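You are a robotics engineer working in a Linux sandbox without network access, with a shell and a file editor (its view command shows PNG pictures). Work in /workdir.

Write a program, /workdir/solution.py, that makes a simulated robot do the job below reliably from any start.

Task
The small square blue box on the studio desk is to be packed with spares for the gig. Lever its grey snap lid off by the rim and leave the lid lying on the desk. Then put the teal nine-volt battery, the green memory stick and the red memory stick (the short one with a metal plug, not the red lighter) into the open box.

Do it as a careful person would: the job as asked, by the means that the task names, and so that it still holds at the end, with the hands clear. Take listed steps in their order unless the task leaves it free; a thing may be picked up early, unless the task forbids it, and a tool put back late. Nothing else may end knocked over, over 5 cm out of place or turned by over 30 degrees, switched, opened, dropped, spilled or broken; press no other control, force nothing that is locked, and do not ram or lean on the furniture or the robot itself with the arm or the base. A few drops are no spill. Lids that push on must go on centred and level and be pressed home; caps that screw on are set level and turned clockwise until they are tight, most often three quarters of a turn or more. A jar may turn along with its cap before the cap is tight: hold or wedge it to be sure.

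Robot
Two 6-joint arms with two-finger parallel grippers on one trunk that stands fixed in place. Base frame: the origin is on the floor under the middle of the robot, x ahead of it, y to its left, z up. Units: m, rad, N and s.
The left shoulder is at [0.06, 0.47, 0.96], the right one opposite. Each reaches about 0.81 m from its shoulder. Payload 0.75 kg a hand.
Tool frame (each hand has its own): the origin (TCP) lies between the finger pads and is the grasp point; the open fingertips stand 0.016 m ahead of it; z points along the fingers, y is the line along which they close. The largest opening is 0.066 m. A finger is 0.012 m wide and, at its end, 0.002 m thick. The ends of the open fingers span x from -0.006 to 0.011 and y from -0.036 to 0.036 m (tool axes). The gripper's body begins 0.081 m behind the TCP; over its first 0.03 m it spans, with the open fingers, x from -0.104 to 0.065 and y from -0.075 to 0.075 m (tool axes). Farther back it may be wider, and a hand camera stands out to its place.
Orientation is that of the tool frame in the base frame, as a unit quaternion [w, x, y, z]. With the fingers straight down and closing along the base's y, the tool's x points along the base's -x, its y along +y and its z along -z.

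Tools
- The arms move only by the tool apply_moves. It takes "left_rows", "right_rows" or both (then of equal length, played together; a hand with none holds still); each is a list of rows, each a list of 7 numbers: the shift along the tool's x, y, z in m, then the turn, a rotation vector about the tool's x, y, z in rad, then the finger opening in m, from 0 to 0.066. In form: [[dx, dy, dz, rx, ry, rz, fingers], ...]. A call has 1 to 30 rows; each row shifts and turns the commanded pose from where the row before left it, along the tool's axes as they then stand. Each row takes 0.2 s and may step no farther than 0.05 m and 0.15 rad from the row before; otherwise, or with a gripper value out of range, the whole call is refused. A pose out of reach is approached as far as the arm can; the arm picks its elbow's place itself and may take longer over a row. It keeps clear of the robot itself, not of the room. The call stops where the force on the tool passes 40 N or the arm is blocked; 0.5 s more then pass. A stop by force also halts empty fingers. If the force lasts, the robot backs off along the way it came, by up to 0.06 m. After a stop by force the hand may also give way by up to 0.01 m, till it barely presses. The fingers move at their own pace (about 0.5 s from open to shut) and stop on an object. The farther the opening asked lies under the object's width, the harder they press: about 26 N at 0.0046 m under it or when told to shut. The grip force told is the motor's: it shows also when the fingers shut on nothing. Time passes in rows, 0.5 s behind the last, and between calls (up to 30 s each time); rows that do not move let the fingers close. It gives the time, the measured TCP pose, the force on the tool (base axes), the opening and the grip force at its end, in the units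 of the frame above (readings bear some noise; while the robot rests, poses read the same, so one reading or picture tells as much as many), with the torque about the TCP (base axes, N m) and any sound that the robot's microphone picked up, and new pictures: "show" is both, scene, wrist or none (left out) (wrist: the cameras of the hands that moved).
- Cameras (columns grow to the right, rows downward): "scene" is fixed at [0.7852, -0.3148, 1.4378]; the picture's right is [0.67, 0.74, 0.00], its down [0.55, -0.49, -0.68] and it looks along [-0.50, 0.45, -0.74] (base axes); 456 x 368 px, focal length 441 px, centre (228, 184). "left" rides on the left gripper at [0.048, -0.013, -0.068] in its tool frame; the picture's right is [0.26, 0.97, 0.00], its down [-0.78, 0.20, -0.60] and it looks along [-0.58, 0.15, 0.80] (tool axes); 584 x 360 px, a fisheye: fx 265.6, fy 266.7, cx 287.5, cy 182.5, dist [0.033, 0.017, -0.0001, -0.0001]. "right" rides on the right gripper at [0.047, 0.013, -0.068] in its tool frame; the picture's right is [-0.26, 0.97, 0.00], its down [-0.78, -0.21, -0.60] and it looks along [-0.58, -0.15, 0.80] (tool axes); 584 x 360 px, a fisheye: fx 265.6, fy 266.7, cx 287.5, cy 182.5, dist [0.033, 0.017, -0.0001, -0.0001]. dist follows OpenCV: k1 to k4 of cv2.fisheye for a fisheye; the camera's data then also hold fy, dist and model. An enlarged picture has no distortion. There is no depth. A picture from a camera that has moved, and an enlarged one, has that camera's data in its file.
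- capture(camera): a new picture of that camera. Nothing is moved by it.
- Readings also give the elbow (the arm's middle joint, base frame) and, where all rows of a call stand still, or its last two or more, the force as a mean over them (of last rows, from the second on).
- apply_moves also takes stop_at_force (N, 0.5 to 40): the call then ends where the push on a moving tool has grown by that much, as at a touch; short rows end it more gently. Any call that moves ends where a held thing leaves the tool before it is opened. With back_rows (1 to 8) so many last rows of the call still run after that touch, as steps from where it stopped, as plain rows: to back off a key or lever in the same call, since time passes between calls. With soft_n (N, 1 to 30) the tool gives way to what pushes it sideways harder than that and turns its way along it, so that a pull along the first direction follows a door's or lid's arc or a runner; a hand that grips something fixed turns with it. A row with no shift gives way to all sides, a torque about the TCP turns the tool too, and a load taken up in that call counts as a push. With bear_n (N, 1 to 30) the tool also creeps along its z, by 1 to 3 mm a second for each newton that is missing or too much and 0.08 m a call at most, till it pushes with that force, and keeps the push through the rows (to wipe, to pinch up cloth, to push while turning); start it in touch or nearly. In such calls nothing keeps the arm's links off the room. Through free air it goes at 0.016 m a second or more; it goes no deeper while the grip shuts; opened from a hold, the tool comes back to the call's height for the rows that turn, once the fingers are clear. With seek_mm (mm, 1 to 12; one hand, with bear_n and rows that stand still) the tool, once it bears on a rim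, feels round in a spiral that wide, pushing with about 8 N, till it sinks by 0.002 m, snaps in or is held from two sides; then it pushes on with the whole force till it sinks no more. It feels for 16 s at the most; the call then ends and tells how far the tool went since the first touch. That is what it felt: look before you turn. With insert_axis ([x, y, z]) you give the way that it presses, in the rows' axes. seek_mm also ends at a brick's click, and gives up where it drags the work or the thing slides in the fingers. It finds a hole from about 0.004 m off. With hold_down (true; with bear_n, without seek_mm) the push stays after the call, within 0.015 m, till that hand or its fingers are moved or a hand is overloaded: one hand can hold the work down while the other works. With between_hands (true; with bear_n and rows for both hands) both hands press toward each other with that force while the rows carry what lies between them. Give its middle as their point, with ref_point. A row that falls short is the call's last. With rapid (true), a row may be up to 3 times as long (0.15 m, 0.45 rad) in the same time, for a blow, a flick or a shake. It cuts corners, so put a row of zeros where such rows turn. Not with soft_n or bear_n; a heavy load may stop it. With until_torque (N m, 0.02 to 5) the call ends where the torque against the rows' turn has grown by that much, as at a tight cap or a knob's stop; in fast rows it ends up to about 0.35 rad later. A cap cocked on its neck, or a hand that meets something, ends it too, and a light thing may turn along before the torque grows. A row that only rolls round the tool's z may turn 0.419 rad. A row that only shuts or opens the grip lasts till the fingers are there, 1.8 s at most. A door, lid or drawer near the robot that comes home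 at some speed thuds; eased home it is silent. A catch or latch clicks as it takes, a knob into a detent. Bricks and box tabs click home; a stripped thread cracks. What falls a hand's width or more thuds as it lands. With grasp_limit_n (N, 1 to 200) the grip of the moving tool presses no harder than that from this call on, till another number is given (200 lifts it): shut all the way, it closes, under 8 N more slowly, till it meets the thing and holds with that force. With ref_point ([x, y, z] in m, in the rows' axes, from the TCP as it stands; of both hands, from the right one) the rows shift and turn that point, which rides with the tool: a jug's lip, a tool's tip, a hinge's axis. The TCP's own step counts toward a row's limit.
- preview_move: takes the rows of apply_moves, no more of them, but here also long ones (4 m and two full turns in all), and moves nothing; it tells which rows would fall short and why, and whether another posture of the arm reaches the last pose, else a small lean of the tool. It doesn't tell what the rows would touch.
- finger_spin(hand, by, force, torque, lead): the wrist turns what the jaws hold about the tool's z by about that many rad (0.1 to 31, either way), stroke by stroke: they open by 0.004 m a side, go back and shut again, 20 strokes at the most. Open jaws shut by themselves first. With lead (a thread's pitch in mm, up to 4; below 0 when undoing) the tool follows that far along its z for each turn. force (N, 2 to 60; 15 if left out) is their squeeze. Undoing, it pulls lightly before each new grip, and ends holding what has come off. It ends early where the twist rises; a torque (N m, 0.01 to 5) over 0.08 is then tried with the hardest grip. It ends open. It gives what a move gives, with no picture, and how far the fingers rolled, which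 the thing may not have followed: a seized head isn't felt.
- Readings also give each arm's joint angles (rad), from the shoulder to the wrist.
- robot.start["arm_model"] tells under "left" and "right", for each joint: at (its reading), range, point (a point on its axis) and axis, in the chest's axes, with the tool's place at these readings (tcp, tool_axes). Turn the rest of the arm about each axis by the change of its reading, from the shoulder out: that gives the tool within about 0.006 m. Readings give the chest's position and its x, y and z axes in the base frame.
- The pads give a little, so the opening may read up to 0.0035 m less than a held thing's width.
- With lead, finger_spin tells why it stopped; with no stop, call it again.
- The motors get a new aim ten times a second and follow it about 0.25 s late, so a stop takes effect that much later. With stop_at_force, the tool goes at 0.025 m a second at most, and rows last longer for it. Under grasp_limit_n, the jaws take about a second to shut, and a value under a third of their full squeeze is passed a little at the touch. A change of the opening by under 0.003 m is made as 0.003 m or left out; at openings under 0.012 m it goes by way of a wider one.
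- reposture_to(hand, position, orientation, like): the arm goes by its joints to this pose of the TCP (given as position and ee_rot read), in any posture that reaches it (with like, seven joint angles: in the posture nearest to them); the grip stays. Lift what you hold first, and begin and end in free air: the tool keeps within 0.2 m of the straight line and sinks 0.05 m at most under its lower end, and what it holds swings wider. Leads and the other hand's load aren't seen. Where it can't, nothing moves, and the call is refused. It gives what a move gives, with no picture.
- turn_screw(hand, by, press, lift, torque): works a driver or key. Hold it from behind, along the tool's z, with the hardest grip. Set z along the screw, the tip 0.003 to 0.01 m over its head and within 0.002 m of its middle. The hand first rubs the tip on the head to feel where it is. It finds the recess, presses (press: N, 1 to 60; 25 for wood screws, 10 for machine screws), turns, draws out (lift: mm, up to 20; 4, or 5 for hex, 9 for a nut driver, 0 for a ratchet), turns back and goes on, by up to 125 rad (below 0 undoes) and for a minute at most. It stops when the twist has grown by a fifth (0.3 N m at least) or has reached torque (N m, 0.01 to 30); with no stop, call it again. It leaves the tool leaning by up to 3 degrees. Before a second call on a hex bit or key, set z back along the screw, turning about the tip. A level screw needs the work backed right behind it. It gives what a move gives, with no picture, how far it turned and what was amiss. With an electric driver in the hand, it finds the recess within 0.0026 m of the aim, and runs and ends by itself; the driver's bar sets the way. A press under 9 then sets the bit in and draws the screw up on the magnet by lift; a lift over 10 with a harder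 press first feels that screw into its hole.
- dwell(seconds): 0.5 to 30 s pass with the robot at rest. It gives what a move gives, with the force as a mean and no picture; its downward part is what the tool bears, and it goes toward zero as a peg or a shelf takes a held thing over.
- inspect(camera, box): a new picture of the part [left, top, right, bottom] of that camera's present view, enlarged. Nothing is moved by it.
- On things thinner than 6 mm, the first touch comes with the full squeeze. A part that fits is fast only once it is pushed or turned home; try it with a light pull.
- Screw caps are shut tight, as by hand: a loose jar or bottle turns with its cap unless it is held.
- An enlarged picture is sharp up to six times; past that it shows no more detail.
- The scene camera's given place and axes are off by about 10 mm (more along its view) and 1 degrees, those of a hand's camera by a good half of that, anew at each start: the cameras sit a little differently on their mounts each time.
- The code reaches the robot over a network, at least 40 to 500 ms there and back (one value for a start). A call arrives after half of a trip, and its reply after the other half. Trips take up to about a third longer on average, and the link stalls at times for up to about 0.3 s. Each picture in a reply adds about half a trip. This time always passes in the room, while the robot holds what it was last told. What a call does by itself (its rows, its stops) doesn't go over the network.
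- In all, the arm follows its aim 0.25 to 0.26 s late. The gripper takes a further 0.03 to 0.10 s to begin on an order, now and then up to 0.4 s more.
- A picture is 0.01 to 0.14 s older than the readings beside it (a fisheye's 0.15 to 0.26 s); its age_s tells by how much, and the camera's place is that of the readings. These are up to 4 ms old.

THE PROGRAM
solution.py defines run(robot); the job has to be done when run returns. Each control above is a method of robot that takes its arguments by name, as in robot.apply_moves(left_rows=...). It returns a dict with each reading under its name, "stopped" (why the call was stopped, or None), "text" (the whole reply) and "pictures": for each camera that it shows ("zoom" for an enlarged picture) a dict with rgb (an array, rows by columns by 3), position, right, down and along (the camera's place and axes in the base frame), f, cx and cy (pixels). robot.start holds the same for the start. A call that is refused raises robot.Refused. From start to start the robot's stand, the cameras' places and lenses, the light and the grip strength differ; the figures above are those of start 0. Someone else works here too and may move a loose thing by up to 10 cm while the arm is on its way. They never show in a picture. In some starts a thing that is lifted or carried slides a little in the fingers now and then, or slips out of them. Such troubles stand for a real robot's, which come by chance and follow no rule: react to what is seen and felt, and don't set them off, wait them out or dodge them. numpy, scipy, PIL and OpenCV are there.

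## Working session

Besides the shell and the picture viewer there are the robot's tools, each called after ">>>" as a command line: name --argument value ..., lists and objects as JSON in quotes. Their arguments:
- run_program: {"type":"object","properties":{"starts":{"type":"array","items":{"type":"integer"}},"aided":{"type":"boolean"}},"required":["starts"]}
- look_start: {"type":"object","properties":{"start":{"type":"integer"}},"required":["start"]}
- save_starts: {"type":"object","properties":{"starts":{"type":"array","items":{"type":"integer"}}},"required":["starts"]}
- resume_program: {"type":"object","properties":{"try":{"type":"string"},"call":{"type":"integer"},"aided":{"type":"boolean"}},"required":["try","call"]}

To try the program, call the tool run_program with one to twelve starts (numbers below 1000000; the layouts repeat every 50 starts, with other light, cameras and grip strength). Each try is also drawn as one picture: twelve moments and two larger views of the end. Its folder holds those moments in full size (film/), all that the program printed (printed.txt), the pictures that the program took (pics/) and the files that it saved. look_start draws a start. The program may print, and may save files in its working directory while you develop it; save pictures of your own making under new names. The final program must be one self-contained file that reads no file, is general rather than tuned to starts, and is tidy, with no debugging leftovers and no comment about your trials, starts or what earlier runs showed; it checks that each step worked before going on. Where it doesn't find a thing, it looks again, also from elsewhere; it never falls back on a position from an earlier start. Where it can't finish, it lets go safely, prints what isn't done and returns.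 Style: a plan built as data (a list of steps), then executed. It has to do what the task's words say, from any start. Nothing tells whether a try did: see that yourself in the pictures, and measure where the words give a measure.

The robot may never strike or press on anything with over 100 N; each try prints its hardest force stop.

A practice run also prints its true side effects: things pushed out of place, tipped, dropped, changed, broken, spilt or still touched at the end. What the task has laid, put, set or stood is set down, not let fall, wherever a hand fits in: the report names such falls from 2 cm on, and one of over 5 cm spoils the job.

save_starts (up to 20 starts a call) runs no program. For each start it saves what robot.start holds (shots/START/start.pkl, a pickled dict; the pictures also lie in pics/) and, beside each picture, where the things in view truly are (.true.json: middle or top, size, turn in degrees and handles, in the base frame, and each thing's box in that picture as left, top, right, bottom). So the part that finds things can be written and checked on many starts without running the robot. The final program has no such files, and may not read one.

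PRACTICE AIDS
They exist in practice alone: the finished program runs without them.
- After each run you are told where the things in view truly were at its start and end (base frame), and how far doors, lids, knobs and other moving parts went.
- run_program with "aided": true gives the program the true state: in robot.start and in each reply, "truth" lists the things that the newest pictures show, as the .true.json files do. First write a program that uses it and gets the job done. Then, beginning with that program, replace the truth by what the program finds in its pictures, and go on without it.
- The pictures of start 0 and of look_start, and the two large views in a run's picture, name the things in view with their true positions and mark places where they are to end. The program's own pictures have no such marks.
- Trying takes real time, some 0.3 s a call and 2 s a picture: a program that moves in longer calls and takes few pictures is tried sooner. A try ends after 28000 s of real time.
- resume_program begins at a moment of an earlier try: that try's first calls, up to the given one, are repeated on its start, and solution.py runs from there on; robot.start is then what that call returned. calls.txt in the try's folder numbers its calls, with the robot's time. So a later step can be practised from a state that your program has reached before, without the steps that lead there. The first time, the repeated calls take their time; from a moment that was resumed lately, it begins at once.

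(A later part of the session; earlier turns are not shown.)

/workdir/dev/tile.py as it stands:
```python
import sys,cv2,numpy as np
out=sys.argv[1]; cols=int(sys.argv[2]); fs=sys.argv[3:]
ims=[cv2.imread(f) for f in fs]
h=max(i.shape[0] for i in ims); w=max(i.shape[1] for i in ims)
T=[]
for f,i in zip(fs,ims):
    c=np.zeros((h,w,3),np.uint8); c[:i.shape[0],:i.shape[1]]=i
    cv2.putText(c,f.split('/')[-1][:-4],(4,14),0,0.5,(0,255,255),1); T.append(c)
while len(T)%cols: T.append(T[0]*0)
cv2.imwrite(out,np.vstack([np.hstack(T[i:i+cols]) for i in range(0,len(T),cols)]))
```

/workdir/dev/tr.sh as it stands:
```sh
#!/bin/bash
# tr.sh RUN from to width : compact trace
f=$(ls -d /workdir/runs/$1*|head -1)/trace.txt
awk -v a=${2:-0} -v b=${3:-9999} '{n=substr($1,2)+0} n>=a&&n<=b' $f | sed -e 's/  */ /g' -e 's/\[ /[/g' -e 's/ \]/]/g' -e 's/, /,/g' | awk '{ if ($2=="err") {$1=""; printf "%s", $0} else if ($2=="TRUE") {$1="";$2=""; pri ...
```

```bash
cd /workdir && for s in 25 26 20 28; do echo "#### $s"; dev/tr.sh 052_start$s 11 33 170 | grep -v -e wide -e near; done
```

```text
#### 25

[11] l 510,187,829 lag -1,-1,4 w45.1 f0 r 488,80,822 lag -0,-2,3 w17.9 f0 err 2,-2,0 -1,0,-1
  T  box [491,131,771] y-90 t0 | lid [491,131,803] y-90 t0
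[12] l 509,178,823 lag -1,1,5 w45.1 f0 r 490,86,814 lag 2,-1,9 w18.4 f1 err 1,-1,1 1,0,4
[12] == spring_snap 
[13] l 507,178,822 lag -2,2,-5 w45.1 f0 r 490,86,814 lag 2,-2,1 w18.6 f1
  T  box [490,131,771] y-90 t0 | lid [490,131,803] y-90 t0
[14] l 506,177,821 lag -3,2,-13 w45.1 f0 r 489,86,814 lag 2,-3,-3 w18.4 f1
[15] l 505,177,821 lag -4,3,-16 w45.1 f0 r 489,86,814 lag 3,-5,-7 w18.4 f1
  T  lid [489,131,803] y-90 t0
[16] l 505,177,823 lag -5,4,-18 w45.1 f0 r 489,86,814 lag 3,-6,-11 w18.6 f2
  T  box [488,131,771] y-90 t0 | lid [488,131,803] y-90 t0
[17] l 505,176,824 lag -5,5,-18 w45.1 f1 r 488,86,814 lag 2,-8,-14 w18.4 f2
  T  box [488,131,771] y-91 t0 | lid [488,131,803] y-91 t0
[18] l 506,176,826 lag -4,6,-18 w45.3 f0 r 487,86,814 lag 1,-9,-18 w18.4 f1
  T  box [488,130,772] y-91 t2 | lid [488,131,804] y-91 t2
[19] l 507,176,826 lag -4,7,-17 w45.3 f1 r 487,87,817 lag 1,-9,-18 w18.4 f1
  T  box [491,130,775] y-91 t7 | lid [491,133,807] y-91 t7
[20] l 508,177,826 lag -3,9,-17 w45.8 f2 r 489,89,822 lag 4,-8,-10 w18.4 f1
  T  box [491,130,775] y-90 t7 | lid [491,134,807] y-90 t7
[21] l 508,177,826 lag -3,10,-17 w45.5 f2 r 490,89,823 lag 4,-9,-7 w18.4 f1
  T  box [492,129,776] y-90 t8 | lid [492,134,808] y-90 t8
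[22] l 509,177,827 lag -1,12,-16 w45.8 f2 r 490,90,824 lag 6,-9,-2 w18.4 f1
[23] HEARD pop None
  T  box [494,129,776] y-89 t8 | lid [494,135,809] y-95 t8
[23] l 509,176,827 lag -1,12,-16 w45.8 f2 r 491,91,824 lag 8,-10,0 w18.6 f1
  T  box [495,129,776] y-88 t8 | lid [495,135,809] y-94 t8
[24] l 509,177,827 lag -0,13,-15 w46.0 f3 r 493,91,824 lag 12,-13,1 w18.6 f1
  T  box [496,130,776] y-88 t9 | lid [496,136,809] y-94 t9
[25] l 510,177,827 lag 1,13,-16 w46.2 f4 r 494,92,825 lag 14,-15,1 w18.6 f2
  T  box [497,131,776] y-88 t9 | lid [497,138,809] y-94 t9
[26] l 511,178,827 lag 2,14,-15 w46.5 f4 r 495,93,826 lag 18,-16,2 w18.6 f2
  T  box [497,132,777] y-88 t10 | lid [497,139,810] y-94 t9
[27] l 511,179,827 lag 3,15,-16 w46.5 f4 r 495,94,826 lag 21,-18,2 w18.6 f2
[28] HEARD None stopped in row 2 (right hand): the force on the tool passed its limit at 40 N (the readings are from after the stop); the commanded pose is now the measur
  T  box [500,133,777] y-87 t10 | lid [500,140,810] y-97 t10
[28] STOP stopped in row 2 (right hand): the force on the tool passed its limit at 40 N (the readings are from after the stop); the commanded pose is now the measured one
[28] l 512,181,826 lag 0,0,0 w45.3 f1 r 496,95,827 lag 0,0,0 w18.2 f1
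[28] == recover
  T  box [500,135,771] y-88 t0 | lid [501,135,804] y-99 t0
[29] l 512,181,826 lag -0,-1,0 w45.1 f0 r 497,94,827 lag 1,-1,-0 w40.0 f0
[30] l 509,215,836 lag -1,-4,-9 w45.1 f0 r 474,68,838 lag -2,-2,-17 w40.0 f0 err 1,-3,2 -1,0,3
[31] l 511,216,884 lag -3,-1,-12 w45.1 f0 err 2,0,3
[32] r 472,69,886 lag -4,-3,-21 w40.0 f0 err -2,1,5
[32] == survey left
[33] r 300,-302,991 lag 1,3,-3 w40.0 f0 err 0,-2,0
#### 26

[11] l 389,130,816 lag -1,1,3 w44.9 f0 r 385,31,820 lag -4,-3,2 w18.1 f0 err -1,0,-2 -5,-1,-3
[12] l 392,121,811 lag -0,2,5 w44.9 f0 r 391,39,814 lag 1,-1,7 w18.1 f1 err 1,0,0 1,1,3
[12] == spring_snap 
[13] l 390,120,810 lag -1,2,-5 w44.9 f0 r 390,40,814 lag 2,-2,3 w18.2 f1
[14] l 390,120,813 lag -1,3,-9 w44.9 f0 r 390,40,814 lag 3,-3,-2 w18.2 f0
  T  box [389,81,771] y-90 t0 | lid [389,81,803] y-90 t0
[15] l 389,118,814 lag -2,3,-9 w44.9 f0 r 390,40,814 lag 3,-4,-7 w18.3 f1
[16] l 389,118,814 lag -2,4,-9 w45.1 f0 r 389,40,814 lag 3,-5,-12 w18.2 f1
  T  box [388,81,771] y-90 t0 | lid [388,81,803] y-90 t0
[17] l 389,118,814 lag -2,5,-8 w45.1 f1 r 388,40,814 lag 2,-6,-17 w18.3 f1
  T  box [387,80,771] y-90 t0 | lid [387,80,803] y-90 t0
[18] l 389,117,814 lag -2,5,-8 w45.1 f1 r 386,40,814 lag 1,-7,-21 w18.2 f0
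  T  box [388,79,772] y-90 t1 | lid [388,80,804] y-90 t1
[19] l 390,117,815 lag -1,6,-7 w45.4 f1 r 386,40,815 lag 0,-8,-24 w18.3 f2
  T  box [388,79,773] y-90 t3 | lid [388,81,805] y-90 t3
[20] l 391,117,815 lag 0,8,-6 w45.5 f2 r 388,41,817 lag 2,-9,-24 w18.5 f2
[21] HEARD pop None
  T  box [389,79,773] y-90 t3 | lid [389,81,806] y-90 t3
[21] l 392,117,815 lag 2,9,-6 w45.5 f2 r 388,41,819 lag 2,-9,-21 w18.5 f1
  T  box [391,79,774] y-90 t5 | lid [391,83,807] y-90 t5
[22] l 393,117,815 lag 3,9,-6 w45.9 f3 r 390,43,822 lag 5,-11,-17 w18.8 f2
  T  box [392,79,775] y-90 t7 | lid [392,84,808] y-90 t7
[23] l 393,117,815 lag 3,9,-6 w45.9 f3 r 391,43,823 lag 8,-13,-16 w18.8 f3
  T  box [392,79,776] y-89 t8 | lid [392,85,809] y-90 t8
[24] l 393,118,815 lag 4,9,-6 w46.2 f4 r 391,45,825 lag 10,-15,-15 w18.8 f2
  T  box [393,80,776] y-89 t9 | lid [393,87,809] y-91 t9
[25] l 394,119,815 lag 6,10,-6 w46.2 f4 r 391,46,826 lag 13,-16,-14 w18.8 f3
  T  box [393,81,777] y-89 t12 | lid [393,89,810] y-91 t11
[26] l 394,120,814 lag 7,12,-7 w46.1 f3 r 392,49,828 lag 15,-16,-11 w18.8 f3
  T  box [393,81,782] y-90 t20 | lid [393,94,813] y-91 t19
[27] l 394,122,813 lag 8,14,-8 w46.3 f4 r 390,53,831 lag 16,-15,-9 w19.2 f4
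  T  box [393,82,783] y-90 t23 | lid [393,96,814] y-91 t22
[28] l 394,123,812 lag 8,14,-9 w46.6 f5 r 390,56,833 lag 18,-15,-6 w19.0 f4
  T  box [393,82,783] y-89 t24 | lid [393,97,814] y-91 t22
[29] l 394,123,812 lag 9,15,-9 w46.6 f5 r 391,56,834 lag 21,-17,-5 w19.0 f4
  T  box [393,83,783] y-89 t25 | lid [393,98,813] y-91 t22
[30] l 394,124,811 lag 10,16,-9 w46.5 f5 r 391,58,834 lag 23,-19,-5 w19.2 f4
[31] l 394,124,811 lag 11,16,-9 w46.5 f5 r 391,59,835 lag 26,-21,-4 w19.3 f4
  T  box [393,84,783] y-89 t25 | lid [392,99,813] y-91 t23
[32] l 394,125,811 lag 11,17,-10 w46.5 f5 r 391,60,836 lag 29,-23,-3 w19.5 f5
[32] == recover
  T  box [392,84,771] y-90 t0 | lid [391,94,803] y-92 t0
[33] l 392,126,811 lag -1,0,0 w44.9 f0 r 390,60,836 lag -1,1,0 w40.5 f0
#### 20

[11] l 380,122,817 lag -2,2,2 w45.1 f0 r 396,30,830 lag 0,-2,1 w17.9 f0 err -1,0,-1 -0,-0,-1
[12] l 381,111,811 lag -0,1,4 w45.1 f0 r 398,37,822 lag 1,-1,7 w18.2 f1 err -0,-0,-1 2,1,4
[12] == spring_snap 
  T  box [390,81,771] y-90 t0 | lid [390,81,803] y-90 t0
[13] l 379,111,810 lag -2,2,-6 w45.1 f0 r 398,37,822 lag 2,-2,3 w18.2 f1
[14] l 378,111,811 lag -4,4,-12 w45.1 f0 r 398,37,822 lag 3,-3,-2 w18.6 f2
[15] l 378,110,813 lag -4,3,-11 w45.1 f0 r 397,37,822 lag 4,-5,-7 w18.6 f2
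  T  box [389,81,771] y-90 t0 | lid [389,81,803] y-90 t0
[16] l 379,109,814 lag -3,4,-11 w45.1 f0 r 397,38,822 lag 5,-6,-11 w18.2 f1
  T  box [388,81,771] y-90 t0 | lid [388,81,803] y-90 t0
[17] l 380,109,814 lag -2,5,-11 w45.1 f0 r 395,38,822 lag 4,-7,-14 w18.2 f0
  T  box [387,80,771] y-90 t0 | lid [387,80,803] y-90 t0
[18] l 380,108,815 lag -2,6,-10 w45.4 f1 r 393,39,822 lag 2,-6,-17 w18.2 f1
  T  box [388,79,771] y-90 t0 | lid [388,79,803] y-90 t0
[19] l 381,108,815 lag -1,6,-9 w45.4 f1 r 393,39,823 lag 1,-8,-20 w18.6 f2
[20] l 382,107,816 lag -0,7,-8 w45.4 f1 r 393,39,823 lag 1,-9,-23 w18.6 f1
[21] HEARD pop None
  T  box [389,78,772] y-90 t2 | lid [389,80,806] y-90 t2
[21] l 382,107,816 lag 1,8,-7 w45.4 f2 r 394,40,826 lag 2,-9,-22 w18.9 f2
  T  box [390,78,773] y-90 t3 | lid [390,81,806] y-90 t3
[22] l 383,107,816 lag 2,8,-7 w45.8 f2 r 396,41,827 lag 4,-11,-21 w18.9 f2
  T  box [391,78,774] y-90 t5 | lid [391,82,807] y-90 t5
[23] l 384,108,816 lag 3,8,-7 w46.1 f3 r 397,42,829 lag 7,-13,-19 w18.9 f2
  T  box [393,78,775] y-90 t7 | lid [393,84,808] y-90 t7
[24] l 385,108,816 lag 4,9,-7 w46.1 f4 r 398,44,832 lag 10,-14,-16 w18.9 f3
  T  box [393,79,776] y-89 t9 | lid [394,86,809] y-91 t9
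[25] l 386,109,816 lag 6,10,-7 w46.4 f4 r 398,46,834 lag 12,-16,-15 w18.9 f3
  T  box [394,80,777] y-89 t11 | lid [394,88,810] y-91 t11
[26] l 386,110,815 lag 8,11,-8 w46.1 f3 r 399,48,836 lag 15,-17,-12 w18.9 f3
  T  box [394,80,780] y-89 t17 | lid [394,92,812] y-92 t16
[27] l 386,112,814 lag 8,12,-9 w46.4 f4 r 398,51,838 lag 17,-16,-10 w19.5 f4
  T  box [394,73,771] y-88 t0 | lid [391,96,807] y-91 t17
[28] l 376,101,815 lag -0,2,-8 w45.1 f0 r 378,67,841 lag -2,-3,-7 w17.9 f0
[28] == lever_up
[29] r 380,68,859 lag -1,-5,-25 w17.9 f0 err 2,0,-2
  T  box [394,72,771] y-88 t0
[30] r 380,30,933 lag 0,1,-16 w17.9 f0 err 0,-0,1
  T  box [394,69,771] y-88 t0 | lid [392,90,808] y-93 t23
[31] l 377,101,816 lag -0,1,-7 w33.9 f0
  T  box [397,74,771] y-92 t0 | lid [396,88,818] y-98 t34
[32] l 378,96,828 lag 1,-4,5 w17.0 f30
  T  box [395,80,771] y-93 t0 | lid [397,91,845] y-99 t39
[33] l 379,98,856 lag -0,0,-10 w15.4 f30 err 2,2,-4
[33] == lay_lid 
#### 28

[11] l 453,82,825 lag 1,0,4 w45.0 f0 r 455,-25,836 lag -3,-2,3 w18.0 f0 err 1,-2,-0 -3,0,1
[12] l 452,74,818 lag -0,2,4 w45.0 f0 r 460,-19,826 lag 1,-2,6 w18.2 f1 err 0,0,-0 1,1,4
[12] == spring_snap 
  T  box [440,31,771] y-90 t0 | lid [440,31,803] y-90 t0
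[13] l 451,74,817 lag -1,3,-6 w45.0 f0 r 460,-18,826 lag 0,-3,-1 w18.0 f1
[14] l 449,74,816 lag -3,4,-13 w45.0 f0 r 459,-17,826 lag 0,-3,-5 w18.0 f1
[15] l 448,74,816 lag -5,6,-17 w45.0 f0 r 458,-17,826 lag 0,-4,-9 w18.2 f1
[16] l 447,73,817 lag -6,6,-19 w45.0 f0 r 458,-17,826 lag 0,-5,-13 w18.4 f1
  T  box [439,31,771] y-90 t0 | lid [439,31,803] y-90 t0
[17] l 448,72,820 lag -6,6,-18 w45.0 f0 r 457,-17,826 lag -0,-6,-17 w18.2 f0
  T  box [438,31,771] y-90 t0 | lid [438,31,803] y-90 t0
[18] l 449,71,821 lag -5,7,-18 w45.0 f0 r 456,-16,826 lag -2,-7,-21 w18.2 f0
  T  box [438,30,771] y-90 t0 | lid [438,30,803] y-90 t0
[19] l 451,70,823 lag -4,7,-16 w45.2 f0 r 455,-16,826 lag -2,-8,-24 w18.4 f1
  T  lid [438,30,804] y-90 t0
[20] l 452,70,823 lag -3,8,-15 w45.2 f0 r 455,-17,827 lag -3,-9,-27 w18.4 f0
  T  box [439,29,772] y-90 t2 | lid [439,31,805] y-90 t2
[21] l 452,70,824 lag -3,9,-14 w45.4 f1 r 456,-16,829 lag -2,-11,-28 w18.4 f1
  T  box [441,29,774] y-89 t4 | lid [441,31,806] y-89 t4
[22] l 453,70,824 lag -1,10,-12 w45.7 f2 r 458,-16,831 lag -0,-11,-23 w18.5 f1
  T  box [443,29,774] y-89 t4 | lid [442,31,806] y-89 t4
[23] l 455,70,825 lag 1,11,-11 w45.9 f3 r 459,-16,832 lag 1,-12,-19 w18.5 f2
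[24] HEARD pop None
  T  box [444,28,774] y-89 t6 | lid [444,33,808] y-89 t5
[24] l 455,70,825 lag 2,12,-10 w45.9 f3 r 460,-15,834 lag 3,-12,-15 w18.5 f2
  T  box [445,28,775] y-88 t6 | lid [445,33,808] y-89 t5
[25] l 456,70,825 lag 4,12,-10 w45.9 f4 r 462,-15,834 lag 6,-15,-14 w18.7 f2
  T  box [445,29,775] y-88 t7 | lid [445,34,808] y-89 t5
[26] l 456,70,825 lag 5,13,-10 w46.1 f3 r 462,-14,835 lag 9,-18,-14 w18.7 f2
  T  box [446,29,775] y-88 t7 | lid [446,35,809] y-89 t6
[27] l 457,71,825 lag 6,13,-9 w46.1 f3 r 463,-13,835 lag 12,-20,-14 w18.9 f3
  T  box [446,30,775] y-88 t8 | lid [446,36,809] y-89 t6
[28] l 458,72,825 lag 8,14,-10 w46.1 f4 r 463,-12,835 lag 14,-22,-14 w19.1 f3
  T  box [446,28,771] y-88 t0 | lid [444,44,811] y-92 t1
[29] l 454,69,824 lag 5,11,-10 w45.9 f3 r 456,-3,836 lag 10,-16,-12 w18.7 f2
[29] == lever_up
  T  box [444,21,771] y-85 t0 | lid [441,42,808] y-92 t15
[30] r 457,-2,853 lag -3,-5,-26 w18.0 f0 err 1,1,-3
  T  lid [441,41,808] y-92 t16
[31] r 457,-42,923 lag 1,-1,-19 w18.0 f0 err 2,-3,-2
  T  lid [442,36,808] y-96 t30
[32] l 448,61,826 lag -1,3,-9 w34.0 f0
  T  box [449,26,771] y-91 t0 | lid [446,34,818] y-103 t35
[33] l 449,57,837 lag 0,-1,3 w17.3 f33
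```

```bash
cd /workdir && dev/tr.sh 052_start24 44 82 190 | grep -v -e wide; echo; echo '### 21'; dev/tr.sh 052_start21 11 23 170 | grep -v -e wide -e near
```

```text
[44] r 521,-151,823 lag -3,1,3 w48.1 f0 err 1,0,0
 v044_029 BATTERY near e1.00 c0.97 s1.00 at 534,-151,777 yaw-0 lean3 d 1,0,3
[45] r 530,-150,799 lag -5,1,2 w48.1 f0 err -1,1,-0
 v046_030 BATTERY near e0.87 c0.95 s1.00 at 535,-151,778 yaw0 lean3 d 1,-0,1
  T  battery [531,-139,792] y-90 t0
[47] r 532,-150,799 lag -3,2,3 w24.9 f33
  T  battery [532,-141,824] y-90 t1 | lid [489,208,761] y-106 t0
[48] r 532,-151,831 lag -7,-3,-22 w24.9 f33 err 0,-1,-1
  T  battery [405,16,826] y-100 t2
[49] r 407,5,834 lag 0,-1,3 w24.9 f33 err 1,1,3
 v049_031 BATTERY hand e0.93 c0.94 s0.89 at 411,4,813 yaw-9 lean3 d -1,-0,0
  T  battery [402,14,778] y-100 t1
[50] r 404,3,786 lag 1,1,6 w24.9 f33 err -2,-2,-1
  T  battery [403,16,763] y-100 t1
[51] r 405,5,771 lag -2,-1,3 w24.9 f33 err -1,-0,-1
  T  battery [404,17,759] y-100 t2
[52] r 406,6,767 lag -0,3,7 w24.9 f33 err 0,1,1
  T  battery [405,18,759] y-100 t2
[53] r 407,6,767 lag 2,1,12 w24.9 f33 err 1,2,7
[53] == let_go right
  T  battery [405,18,758] y-100 t0
[54] r 408,8,767 lag 2,2,11 w33.3 f1
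[55] r 409,9,841 lag -2,-5,-23 w32.9 f0 err 1,1,1
[55] == pick left battery Grip(angle=0,pitch=82)
[56] r 410,11,884 lag -0,-4,-22 w32.9 f0 err 2,2,4
[57] r 300,-298,991 lag 1,4,-2 w32.9 f0 err 0,3,1
[58] l 396,10,879 lag 0,3,3 w47.7 f0 err -1,1,2
 v058_032 BATTERY near e0.98 c0.97 s1.00 at 402,9,750 yaw-9 lean1 d -10,2,4
[59] l 392,14,828 lag 2,1,6 w47.7 f0 err -2,4,-4
 v059_033 BATTERY near e0.97 c0.90 s1.00 at 402,12,749 yaw-9 lean1 d 0,3,-1
[60] l 400,13,799 lag 2,-2,8 w47.7 f0 err 2,1,1
 v060_034 BATTERY near e0.90 c0.83 s1.00 at 403,13,749 yaw-9 lean1 d 1,1,1
[61] l 405,9,775 lag -2,-2,6 w47.7 f0
[62] l 406,10,775 lag -2,-1,-14 w47.7 f0
[63] l 406,11,774 lag -3,2,-18 w47.7 f0 err 3,-2,3
 v064_035 BATTERY near e0.96 c0.83 s1.00 at 403,13,750 yaw-9 lean2 d 0,0,1
  T  battery [405,16,759] y-99 t0
[65] l 406,11,774 lag -3,2,-17 w25.1 f33
[66] HEARD None stopped in row 6 (left hand): the held thing left the tool; the commanded pose is now the measured one
  T  battery [413,-8,758] y-98 t0
[66] STOP stopped in row 6 (left hand): the held thing left the tool; the commanded pose is now the measured one
[66] l 410,6,837 lag 0,0,0 w0.0 f23
[66] == recover
[67] l 410,6,837 lag -0,0,-0 w0.0 f23
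[68] l 412,4,885 lag -1,3,-18 w0.0 f23 err 2,-1,5
[68] == look_into_box left battery
[69] l 469,86,840 lag -1,-2,-2 w62.3 f0 err -3,1,-8
 v069_036 OPEN_BOX near e0.82 c0.92 s1.00 at 487,70,749 yaw-5 lean2 d 5,-5,2
 v069_037 BATTERY inbox e0.31 c0.18 s0.88 at 483,44,754 yaw-4 lean1 d -5,-31,1
 v069_038 BATTERY_ON_EDGE inbox e0.41 c0.24 s0.96 at 482,45,756 yaw-9 lean10 d -5,-29,3
[71] l 471,85,874 lag -3,1,-18 w62.3 f0 err 2,-1,4
[72] l 377,10,939 lag -1,3,-15 w50.3 f0 err 0,1,-16
[72] == pick left battery Grip(angle=0,pitch=78)
[73] l 381,-6,893 lag -1,0,8 w47.3 f0 err 0,-0,8
 v073_044 BATTERY near e0.99 c0.95 s1.00 at 408,-12,751 yaw-7 lean2 d 4,-3,-5
[74] l 394,-9,831 lag -1,0,4 w47.3 f0 err -1,1,-0
 v074_045 BATTERY near e1.00 c0.81 s1.00 at 411,-12,750 yaw-7 lean1 d 3,-0,-1
[75] l 405,-11,801 lag -1,-1,4 w47.3 f0 err 1,-0,2
 v075_046 BATTERY near e1.00 c0.75 s1.00 at 411,-11,750 yaw-7 lean0 d 0,0,0
[76] HEARD None stopped in row 4 (left hand): the force on the tool passed its limit at 40 N (the readings are from after the stop); the commanded pose is now the measured one
[76] STOP stopped in row 4 (left hand): the force on the tool passed its limit at 40 N (the readings are from after the stop); the commanded pose is now the measured one
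[76] l 408,-12,791 lag 0,0,0 w46.4 f0
[76] == recover
[77] l 409,-14,883 lag -1,3,-21 w47.3 f0 err 2,-1,3
[77] == pick left battery Grip(angle=0,pitch=76)
[78] l 382,-5,881 lag 1,3,-16 w47.3 f0 err -1,3,2
 v078_047 BATTERY near e1.00 c0.94 s1.00 at 409,-10,750 yaw-8 lean1 d -2,2,0
[79] l 393,-6,836 lag -2,-0,7 w47.3 f0 err -1,1,5
 v079_048 BATTERY near e0.99 c0.86 s1.00 at 410,-11,750 yaw-8 lean2 d 1,-2,-0
[80] l 402,-12,799 lag -1,-3,3 w47.3 f0 err 0,-2,-0
 v080_049 BATTERY near e0.94 c0.83 s1.00 at 411,-11,750 yaw-7 lean0 d 1,-0,-0
[81] HEARD None stopped in row 4 (left hand): the force on the tool passed its limit at 40 N (the readings are from after the stop); the commanded pose is now the measured one
[81] STOP stopped in row 4 (left hand): the force on the tool passed its limit at 40 N (the readings are from after the stop); the commanded pose is now the measured one
[81] l 405,-13,790 lag 0,0,0 w46.2 f0
[81] == recover
[82] l 406,-14,884 lag -1,3,-19 w47.3 f0 err 1,-1,5
[82] == pick left battery Grip(angle=0,pitch=76)

### 21

[11] l 442,179,818 lag 0,1,5 w44.9 f0 r 446,74,826 lag -2,-2,1 w18.0 f0 err 1,0,0 -4,-0,-4
[12] l 442,169,813 lag 0,1,5 w44.9 f0 r 449,81,821 lag 2,-1,8 w18.0 f1 err 0,-1,-0 -0,2,3
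[12] == spring_snap 
  T  box [441,131,771] y-90 t0 | lid [441,131,803] y-90 t0
[13] l 441,168,812 lag -1,1,-5 w44.9 f0 r 450,81,820 lag 2,-2,3 w18.4 f1
[14] l 439,168,811 lag -3,3,-13 w44.9 f0 r 449,81,820 lag 3,-3,-1 w18.4 f1
  T  box [440,131,771] y-90 t0 | lid [440,131,803] y-90 t0
[15] l 439,167,813 lag -3,3,-14 w44.9 f0 r 449,82,820 lag 3,-4,-6 w18.4 f2
[16] l 440,167,814 lag -3,4,-15 w45.2 f0 r 449,82,820 lag 4,-5,-10 w18.4 f2
[17] l 439,167,814 lag -3,5,-15 w45.2 f0 r 449,82,820 lag 4,-6,-15 w18.4 f1
  T  box [440,130,771] y-90 t0 | lid [440,130,803] y-90 t0
[18] l 440,166,815 lag -3,6,-15 w45.2 f0 r 447,82,821 lag 2,-7,-19 w18.4 f1
  T  box [440,130,771] y-91 t0 | lid [440,130,803] y-91 t0
[19] l 441,166,816 lag -2,7,-14 w45.2 f1 r 447,82,822 lag 2,-8,-22 w18.4 f1
  T  box [441,129,772] y-91 t2 | lid [441,131,805] y-91 t2
[20] l 442,166,816 lag -2,8,-14 w45.6 f1 r 448,83,824 lag 3,-9,-22 w18.4 f1
[21] HEARD pop None
  T  box [445,128,773] y-88 t4 | lid [445,131,807] y-101 t3
[21] l 442,165,817 lag -1,8,-13 w45.6 f2 r 448,84,826 lag 3,-8,-17 w18.4 f1
  T  box [464,130,771] y-60 t0 | lid [466,134,807] y-104 t6
[22] l 440,160,818 lag -3,3,-13 w44.9 f0 r 446,92,834 lag 1,-3,-9 w18.0 f0
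[22] == lever_up
[23] r 445,93,852 lag -2,-6,-28 w18.0 f0 err -1,1,-2
```

```bash
cd /workdir && ls runs/052_start24 | head -100 | tr '\n' ' '; python3 dev/tile.py viz/t.png 2 runs/052_start24/v073_044_BATTERY.jpg runs/052_start24/v075_046_BATTERY.jpg runs/052_start24/bare*.png
```

```text
bare008.png bare037.png bare040.png calls.txt film film.png pics printed.txt solution.py trace.txt v004_001_SHUT_BOX.jpg v004_001_SHUT_BOX.pkl v004_002_OPEN_BOX.jpg v004_002_OPEN_BOX.pkl v006_003_SHUT_BOX.jpg v006_003_SHUT_BOX.pkl v006_004_OPEN_BOX.jpg v006_004_OPEN_BOX.pkl v006_005_RED_STICK.jpg v006_005_RED_STICK.pkl v006_006_GREEN_STICK.jpg v006_006_GREEN_STICK.pkl v006_007_BATTERY.jpg v006_007_BATTERY.pkl v006_008_BATTERY_ON_EDGE.jpg v006_008_BATTERY_ON_EDGE.pkl v007_009_SHUT_BOX.jpg v007_009_SHUT_BOX.pkl v008_010_SHUT_BOX.jpg v008_010_SHUT_BOX.pkl v009_012_SHUT_BOX.jpg v009_012_SHUT_BOX.pkl v009_013_SHUT_BOX.jpg v009_013_SHUT_BOX.pkl v010_014_SHUT_BOX.jpg v010_014_SHUT_BOX.pkl v010_015_SHUT_BOX.jpg v010_015_SHUT_BOX.pkl v011_016_SHUT_BOX.jpg v011_016_SHUT_BOX.pkl v011_017_SHUT_BOX.jpg v011_017_SHUT_BOX.pkl v012_018_SHUT_BOX.jpg v012_018_SHUT_BOX.pkl v012_019_SHUT_BOX.jpg v012_019_SHUT_BOX.pkl v036_020_OPEN_BOX.jpg v036_020_OPEN_BOX.pkl v037_021_OPEN_BOX.jpg v037_021_OPEN_BOX.pkl v038_023_LID.jpg v038_023_LID.pkl v039_024_OPEN_BOX.jpg v039_024_OPEN_BOX.pkl v040_025_OPEN_BOX.jpg v040_025_OPEN_BOX.pkl v042_027_BATTERY.jpg v042_027_BATTERY.pkl v043_028_BATTERY.jpg v043_028_BATTERY.pkl v044_029_BATTERY.jpg v044_029_BATTERY.pkl v046_030_BATTERY.jpg v046_030_BATTERY.pkl v049_031_BATTERY.jpg v049_031_BATTERY.pkl v058_032_BATTERY.jpg v058_032_BATTERY.pkl v059_033_BATTERY.jpg v059_033_BATTERY.pkl v060_034_BATTERY.jpg v060_034_BATTERY.pkl v064_035_BATTERY.jpg v064_035_BATTERY.pkl v069_036_OPEN_BOX.jpg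 v069_036_OPEN_BOX.pkl v069_037_BATTERY.jpg v069_037_BATTERY.pkl v069_038_BATTERY_ON_EDGE.jpg v069_038_BATTERY_ON_EDGE.pkl v070_039_BATTERY.jpg v070_039_BATTERY.pkl v070_040_BATTERY_ON_EDGE.jpg v070_040_BATTERY_ON_EDGE.pkl v072_041_BATTERY.jpg v072_041_BATTERY.pkl v072_042_BATTERY_ON_EDGE.jpg v072_042_BATTERY_ON_EDGE.pkl v072_043_RED_STICK.jpg v072_043_RED_STICK.pkl v073_044_BATTERY.jpg v073_044_BATTERY.pkl v074_045_BATTERY.jpg v074_045_BATTERY.pkl v075_046_BATTERY.jpg v075_046_BATTERY.pkl v078_047_BATTERY.jpg v078_047_BATTERY.pkl v079_048_BATTERY.jpg v079_048_BATTERY.pkl 
```

View /workdir/viz/t.png

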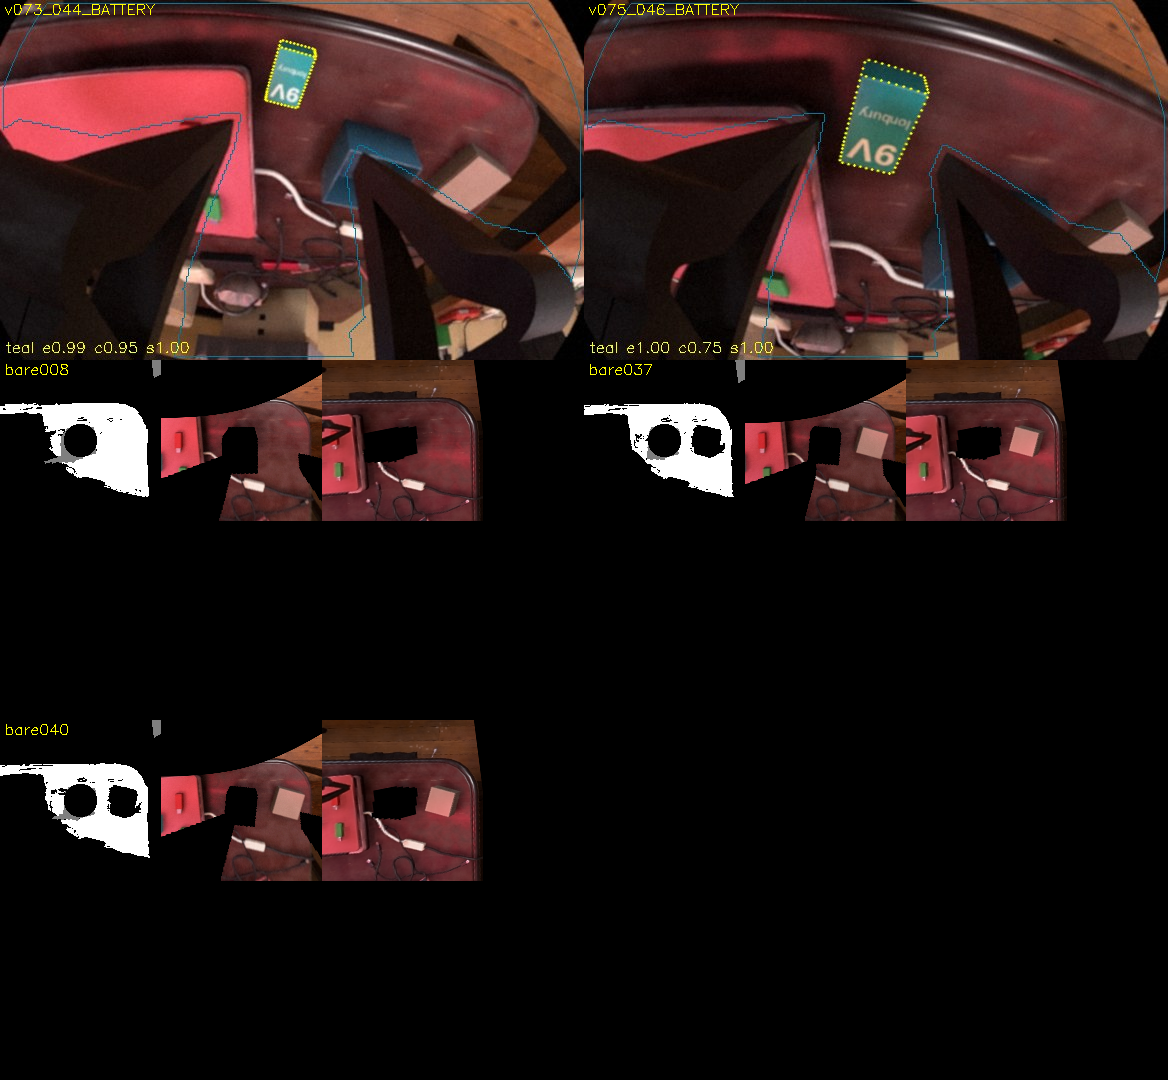

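```bash
cd /workdir && grep -n -e 'GREEN' -e '==' runs/052_start19/trace.txt | sed -n 18,75p | cut -c1-150; grep -n 'stick' runs/052_start19/trace.txt | grep TRUE | head -5 | cut -c1-260
```

```text
217:[79]       v079_048_GREEN_STICK wide e0.93 c0.95 s1.00 at 590,-2,778 yaw1 lean3 d -16,-0,9
218:[79] == pass_over green memory stick
219:[79] == survey left
224:[81] == recover
225:[82]       v082_052_GREEN_STICK wide e0.96 c0.95 s1.00 at 549,-9,740 yaw-0 lean0 d -15,-0,-27
228:[83]       v083_053_GREEN_STICK wide e0.93 c0.94 s1.00 at 588,-5,775 yaw-0 lean2 d -11,-3,8
229:[83] == pass_over green memory stick
230:[83] == survey left
235:[85] == recover
236:[86]       v086_057_GREEN_STICK wide e0.98 c0.95 s1.00 at 548,-9,738 yaw-1 lean0 d -16,-0,-28
239:[87]       v087_058_GREEN_STICK wide e0.94 c0.95 s1.00 at 586,-5,774 yaw1 lean1 d -13,-3,8
240:[87] == pass_over green memory stick
241:[87] == survey left
246:[89] == recover
247:[90]       v090_062_GREEN_STICK wide e0.98 c0.95 s1.00 at 548,-9,738 yaw-1 lean0 d -16,-0,-27
250:[91]       v091_063_GREEN_STICK wide e0.94 c0.94 s1.00 at 589,-6,774 yaw1 lean2 d -10,-4,9
251:[91] == pass_over green memory stick
252:[91] == survey left
257:[93] == recover
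258:[94]       v094_067_GREEN_STICK wide e0.96 c0.95 s1.00 at 550,-9,741 yaw-0 lean0 d -14,-0,-24
261:[95]       v095_068_GREEN_STICK wide e0.94 c0.94 s1.00 at 589,-7,774 yaw0 lean2 d -10,2,9
262:[95] == pass_over green memory stick
263:[95] == survey left
268:[97] == recover
269:[98]       v098_072_GREEN_STICK wide e0.98 c0.95 s1.00 at 549,-9,739 yaw-0 lean0 d -15,-0,-26
274:[100]       v100_073_GREEN_STICK wide e0.78 c0.46 s0.17 at 493,280,750 yaw-36 lean0 d 209,730,-15
279:[102]       v102_074_GREEN_STICK wide e0.46 c0.49 s0.12 at 346,100,777 yaw36 lean0 d -43,270,12
284:[104]       v104_075_GREEN_STICK wide e0.40 c0.37 s0.15 at 294,108,748 yaw-26 lean0 d -18,-51,-17
289:[106]       v106_076_GREEN_STICK wide e0.65 c0.49 s0.19 at 332,-175,784 yaw90 lean0 d 41,-47,19
294:[108]       v108_077_GREEN_STICK wide e0.76 c0.75 s0.69 at 572,-7,783 yaw-4 lean1 d -20,-12,18
295:[108] == pass_over green memory stick
296:[108] == survey left
303:[111] == pick right green memory stick Grip(angle=78, pitch=42)
308:[113]       v113_081_GREEN_STICK near e0.79 c0.86 s1.00 at 581,-18,794 yaw-7 lean6 d 9,-10,11
311:[114]       v114_082_GREEN_STICK near e0.76 c0.87 s1.00 at 578,-20,793 yaw-7 lean5 d -3,-2,-1
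314:[115]       v115_083_GREEN_STICK near e0.72 c0.88 s1.00 at 576,-21,793 yaw-6 lean6 d -2,-1,-0
317:[117]       v117_084_GREEN_STICK near e0.72 c0.95 s1.00 at 574,-23,794 yaw-6 lean3 d -2,-2,1
326:[120]       v120_085_GREEN_STICK hand e0.80 c0.96 s0.99 at 416,67,811 yaw-67 lean7 d -2,-1,0
336:[123] == let_go right
341:[125] == pick left green memory stick Grip(angle=0, pitch=88)
348:[128]       v128_086_GREEN_STICK near e0.92 c0.96 s1.00 at 427,80,738 yaw-67 lean1 d 5,13,-10
351:[129]       v129_087_GREEN_STICK near e0.94 c0.96 s1.00 at 429,76,735 yaw-67 lean0 d 2,-4,-3
354:[130]       v130_088_GREEN_STICK near e0.81 c0.96 s1.00 at 430,74,741 yaw-67 lean1 d 2,-1,6
359:[134]       v134_089_GREEN_STICK near e0.73 c0.96 s1.00 at 431,73,741 yaw-66 lean1 d 1,-1,0
365:[136] == lower_into_box left green memory stick
369:[137]       v137_090_GREEN_STICK hand e0.89 c0.95 s0.97 at 489,142,841 yaw-57 lean5 d -3,5,7
374:[138]       v138_092_GREEN_STICK hand e0.83 c0.95 s0.97 at 494,141,804 yaw-58 lean5 d -0,-0,-0
386:[142] == let_go left
392:[144] == look_into_box left green memory stick
398:[146]       v146_095_GREEN_STICK inbox e0.85 c0.96 s1.00 at 498,136,761 yaw-48 lean2 d 5,-4,-8
399:[146] == pass_over red memory stick
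400:[146] == survey left
407:[149] == pick right red memory stick Grip(angle=0, pitch=64)
440:[162] == let_go right
446:[164] == pick left red memory stick Grip(angle=0, pitch=88)
470:[175] == lower_into_box left red memory stick
487:[179] == let_go left
492:[181] == look_into_box left red memory stick
1:[1]       TRUE box [490, 130, 771] y-90 t0 | battery [530, -90, 792] y-90 t0 | stick [476, -30, 787] y-90 t0 | stick [566, -20, 787] y-90 t0 | lid [490, 130, 803] y-90 t0
318:[118]       TRUE stick [570, -21, 788] y-91 t1
320:[119]       TRUE stick [569, -20, 812] y-91 t1
323:[120]       TRUE stick [418, 68, 818] y-154 t3 | lid [495, 264, 761] y-99 t0
327:[121]       TRUE stick [422, 62, 766] y-156 t5
```

```bash
cd /workdir && dev/tr.sh 052_start23 27 46 170; echo; echo '#### 26'; dev/tr.sh 052_start26 118 128 170 | grep -v wide
```

```text
  T  box [439,75,771] y-88 t0 | lid [440,79,829] y-91 t32
[27] l 452,107,854 lag -2,1,-17 w19.5 f30 err -0,1,-7
[27] == lay_lid 
  T  lid [444,191,827] y-91 t31
[28] l 456,219,854 lag 1,-1,-10 w19.5 f29 err 2,0,-1
  T  lid [439,191,782] y-93 t31
[29] l 454,219,809 lag -1,-1,4 w19.5 f29 err 0,-0,0
  T  lid [440,192,777] y-92 t30
[30] l 454,219,809 lag -0,-1,4 w30.4 f0
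  T  lid [440,196,766] y-91 t9
[31] l 455,218,789 lag -0,-0,5 w44.2 f0 err 1,-1,0
  T  lid [441,199,761] y-93 t0
[32] l 454,263,789 lag -1,-6,-6 w43.9 f0 err 1,-5,0
[33] l 453,288,811 lag 0,-3,-9 w44.5 f0 err 1,0,-3
[33] == check_lid
[33] == survey left
[34] r 300,-294,997 lag 2,6,1 w17.9 f0 err 1,6,4
[35] l 456,290,872 lag -1,-1,-12 w44.5 f0 err 4,1,-1
[36] l 369,106,958 lag 1,3,0 w59.5 f0 err 3,0,-1
 v036_022 OPEN_BOX near e0.93 c0.92 s1.00 at 447,107,745 yaw6 lean4 d 2,31,-6
 v037_023 OPEN_BOX near e0.95 c0.94 s1.00 at 466,101,760 yaw2 lean1 d 24,9,17
 v038_025 LID near e0.79 c0.99 s0.88 at 428,204,765 yaw1 lean1 d -24,16,7
[38] == recover
[38] == survey left
[39] l 363,122,955 lag 4,-1,-11 w59.5 f0 err 1,-0,-2
 v039_026 OPEN_BOX near e0.87 c0.92 s1.00 at 444,94,744 yaw6 lean0 d 2,2,0
 v040_027 OPEN_BOX near e0.84 c0.98 s1.00 at 464,101,761 yaw-1 lean5 d 21,7,18
[40] == check_lid
[40] == survey left
[41] l 363,127,954 lag 1,-0,-12 w59.5 f0 err -0,3,-1
 v041_029 OPEN_BOX near e0.87 c0.89 s1.00 at 443,93,743 yaw6 lean0 d -0,-1,0
 v042_030 OPEN_BOX near e0.84 c0.94 s1.00 at 466,102,761 yaw2 lean2 d 22,7,17
 v043_032 LID near e0.89 c1.00 s0.96 at 436,218,745 yaw1 lean1 d 8,14,-20
[43] == pass_over battery
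[43] == survey left
[44] l 364,126,954 lag 2,1,-11 w59.5 f0 err 1,1,1
 v044_033 OPEN_BOX near e0.84 c0.90 s1.00 at 444,94,743 yaw6 lean0 d -0,-0,-0
 v045_034 OPEN_BOX near e0.96 c0.93 s1.00 at 466,101,761 yaw2 lean1 d 23,8,18
[45] == pick right battery Grip(angle=0,pitch=72)
[46] l 301,300,986 lag 2,-1,-3 w59.5 f0 err 1,-0,0

#### 26

[118] r 452,-81,849 lag -3,-3,1 w40.2 f0 err -1,-3,0
 v118_115 GREEN_STICK near e0.91 c0.95 s1.00 at 483,-78,774 yaw-1 lean5 d 2,1,-0
[119] r 467,-78,817 lag -2,0,-0 w40.2 f0 err -0,-0,-2
 v119_116 GREEN_STICK near e0.81 c0.95 s1.00 at 483,-78,775 yaw-0 lean5 d 1,0,1
[120] r 481,-73,801 lag -1,4,9 w40.3 f0
[121] r 481,-73,801 lag 2,10,16 w40.5 f1
[122] r 481,-73,801 lag 2,11,18 w40.3 f0 err 2,5,7
 v123_117 GREEN_STICK near e0.79 c0.95 s1.00 at 482,-79,776 yaw0 lean5 d -1,-1,1
[124] HEARD None stopped in row 1 (right hand): the force on the tool passed its limit at 40 N (the readings are from after the stop); the commanded pose is now the measu
  T  stick [466,-70,788] y-91 t0
[124] STOP stopped in row 1 (right hand): the force on the tool passed its limit at 40 N (the readings are from after the stop); the commanded pose is now the measured on
[124] r 482,-76,801 lag 0,0,0 w16.9 f33
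[124] == recover
[125] r 482,-76,801 lag -0,0,0 w16.9 f33
  T  stick [466,-69,787] y-91 t0
[126] r 483,-76,802 lag 1,-0,1 w26.9 f0
  T  stick [465,-70,787] y-91 t0
[127] r 483,-75,876 lag -2,-3,-20 w26.9 f0 err 0,1,1
[127] == look_into_box left green memory stick
  T  lid [392,214,761] y-94 t0
[128] r 300,-298,988 lag -0,4,0 w26.9 f0 err -0,2,4
```

```bash
cd /workdir && dev/tr.sh 052_start26 112 118 170 | grep -v wide; dev/tr.sh 052_start26 168 196 170 | grep -v wide; python3 dev/tile.py viz/t.png 2 runs/052_start26/v119_116*.jpg runs/052_start26/v123_117*.jpg runs/052_start26/v175*.jpg runs/052_start26/v192*.jpg
```

```text
  T  box [386,90,771] y-92 t0 | battery [390,89,762] y-12 t0
[112] r 393,85,779 lag 2,0,6 w33.0 f0
  T  box [382,88,771] y-92 t0 | battery [387,87,762] y-12 t0
[113] r 393,86,835 lag -2,-6,-27 w33.2 f0 err 1,1,1
[113] == look_into_box right battery
[114] r 393,88,868 lag -3,-5,-27 w33.2 f0 err 0,3,4
[115] r 382,71,847 lag 1,-4,-21 w62.2 f0 err 1,1,3
 v115_111 OPEN_BOX near e0.83 c0.81 s0.95 at 388,81,743 yaw-2 lean1 d -2,-5,0
 v115_112 BATTERY inbox e0.91 c0.87 s0.91 at 394,82,747 yaw78 lean1 d 5,-0,-0
 v115_113 BATTERY_ON_EDGE inbox e0.65 c0.93 s0.84 at 394,78,743 yaw-103 lean4 d 4,-5,-4
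[115] == pick right green memory stick Grip(angle=0,pitch=66)
[116] r 382,70,863 lag -2,-7,-28 w62.2 f0 err -1,-1,-1
[117] r 425,-86,885 lag -3,-2,-16 w40.2 f0 err -2,-4,-1
 v117_114 GREEN_STICK near e0.92 c0.95 s1.00 at 482,-79,774 yaw-1 lean3 d 6,1,8
[118] r 452,-81,849 lag -3,-3,1 w40.2 f0 err -1,-3,0
 v118_115 GREEN_STICK near e0.91 c0.95 s1.00 at 483,-78,774 yaw-1 lean5 d 2,1,-0

[168] r 394,-79,871 lag -1,-2,-19 w40.0 f0 err 4,3,-3
[168] == pick right red memory stick Grip(angle=0,pitch=66)
[169] r 356,-89,889 lag 2,2,-14 w40.0 f0 err 0,3,-2
 v169_140 RED_STICK near e0.73 c0.74 s1.00 at 395,-89,771 yaw-3 lean7 d -9,2,0
[170] r 365,-89,845 lag 0,-0,1 w40.0 f0 err -0,-2,-2
 v170_142 RED_STICK near e0.90 c0.83 s1.00 at 396,-87,775 yaw-0 lean6 d 2,2,3
[171] r 382,-85,821 lag 0,1,3 w40.0 f0 err 2,2,0
 v171_143 RED_STICK near e0.85 c0.94 s1.00 at 393,-87,776 yaw-0 lean5 d -2,-0,1
[172] r 389,-84,802 lag 1,6,12 w39.3 f0
[173] r 390,-83,802 lag 2,9,17 w40.6 f2
[174] r 390,-84,802 lag 3,9,17 w40.6 f2 err 1,4,6
 v175_144 RED_STICK near e0.85 c0.92 s1.00 at 393,-88,778 yaw0 lean5 d 0,-1,2
[176] HEARD None stopped in row 1 (right hand): the force on the tool passed its limit at 40 N (the readings are from after the stop); the commanded pose is now the measu
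  T  stick [376,-78,788] y-90 t0
[176] STOP stopped in row 1 (right hand): the force on the tool passed its limit at 40 N (the readings are from after the stop); the commanded pose is now the measured on
[176] r 390,-85,802 lag 0,0,0 w18.2 f4
[176] == recover
  T  stick [376,-79,787] y-90 t0
[177] r 391,-86,802 lag 0,-1,0 w16.8 f33
[178] r 391,-86,802 lag 0,-1,0 w26.7 f0
[179] r 391,-84,874 lag -2,-3,-16 w26.7 f0 err 0,1,-0
[179] == look_into_box left red memory stick
[180] r 300,-302,985 lag 0,-0,-3 w26.7 f0 err -1,-3,0
[181] l 381,91,840 lag 1,1,-1 w62.6 f0 err 1,-1,-4
 v181_145 OPEN_BOX near e0.96 c0.81 s0.96 at 384,81,748 yaw-1 lean1 d -5,-1,5
 v181_146 RED_STICK inbox e0.92 c0.01 s1.00 at 385,84,768 yaw49 lean1 d 2,3,-9
[183] l 381,89,876 lag -3,4,-17 w62.6 f0 err 0,-2,0
[184] l 300,297,989 lag 1,-4,0 w62.6 f0 err 0,-3,3
[185] r 302,-54,955 lag -1,-1,4 w49.8 f0 err -1,1,3
[185] == pick right red memory stick Grip(angle=0,pitch=66)
[186] r 345,-103,873 lag -2,1,-8 w39.8 f0 err -3,-2,-15
 v186_149 RED_STICK near e0.89 c0.78 s1.00 at 398,-94,771 yaw-0 lean6 d 1,7,3
[187] r 372,-90,853 lag -0,1,10 w39.8 f0 err 3,3,8
 v187_150 RED_STICK near e0.77 c0.73 s1.00 at 397,-92,770 yaw-1 lean12 d -0,2,-1
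[188] r 383,-92,817 lag -2,-2,6 w39.8 f0 err 2,-1,2
 v188_151 RED_STICK near e0.87 c0.94 s1.00 at 392,-88,777 yaw-0 lean5 d -4,4,7
[189] r 387,-86,803 lag -3,0,11 w40.6 f2
[190] r 388,-85,803 lag -3,0,11 w40.5 f3
[191] r 389,-85,803 lag 1,6,16 w40.5 f2 err 1,3,6
 v192_152 RED_STICK near e0.89 c0.93 s1.00 at 392,-88,778 yaw-0 lean5 d 0,-0,1
[193] HEARD None stopped in row 1 (right hand): the force on the tool passed its limit at 40 N (the readings are from after the stop); the commanded pose is now the measu
  T  stick [376,-81,787] y-88 t0
[193] STOP stopped in row 1 (right hand): the force on the tool passed its limit at 40 N (the readings are from after the stop); the commanded pose is now the measured on
[193] r 389,-86,802 lag 0,0,0 w28.8 f0
[193] == recover
  T  stick [375,-79,788] y-88 t4
[194] r 389,-86,802 lag 0,-0,0 w16.9 f33
  T  stick [375,-79,787] y-88 t0
[195] r 389,-87,803 lag -0,-1,0 w26.9 f0
[196] r 390,-85,876 lag -2,-4,-15 w26.9 f0 err 1,2,0
[196] == look_into_box left red memory stick
```

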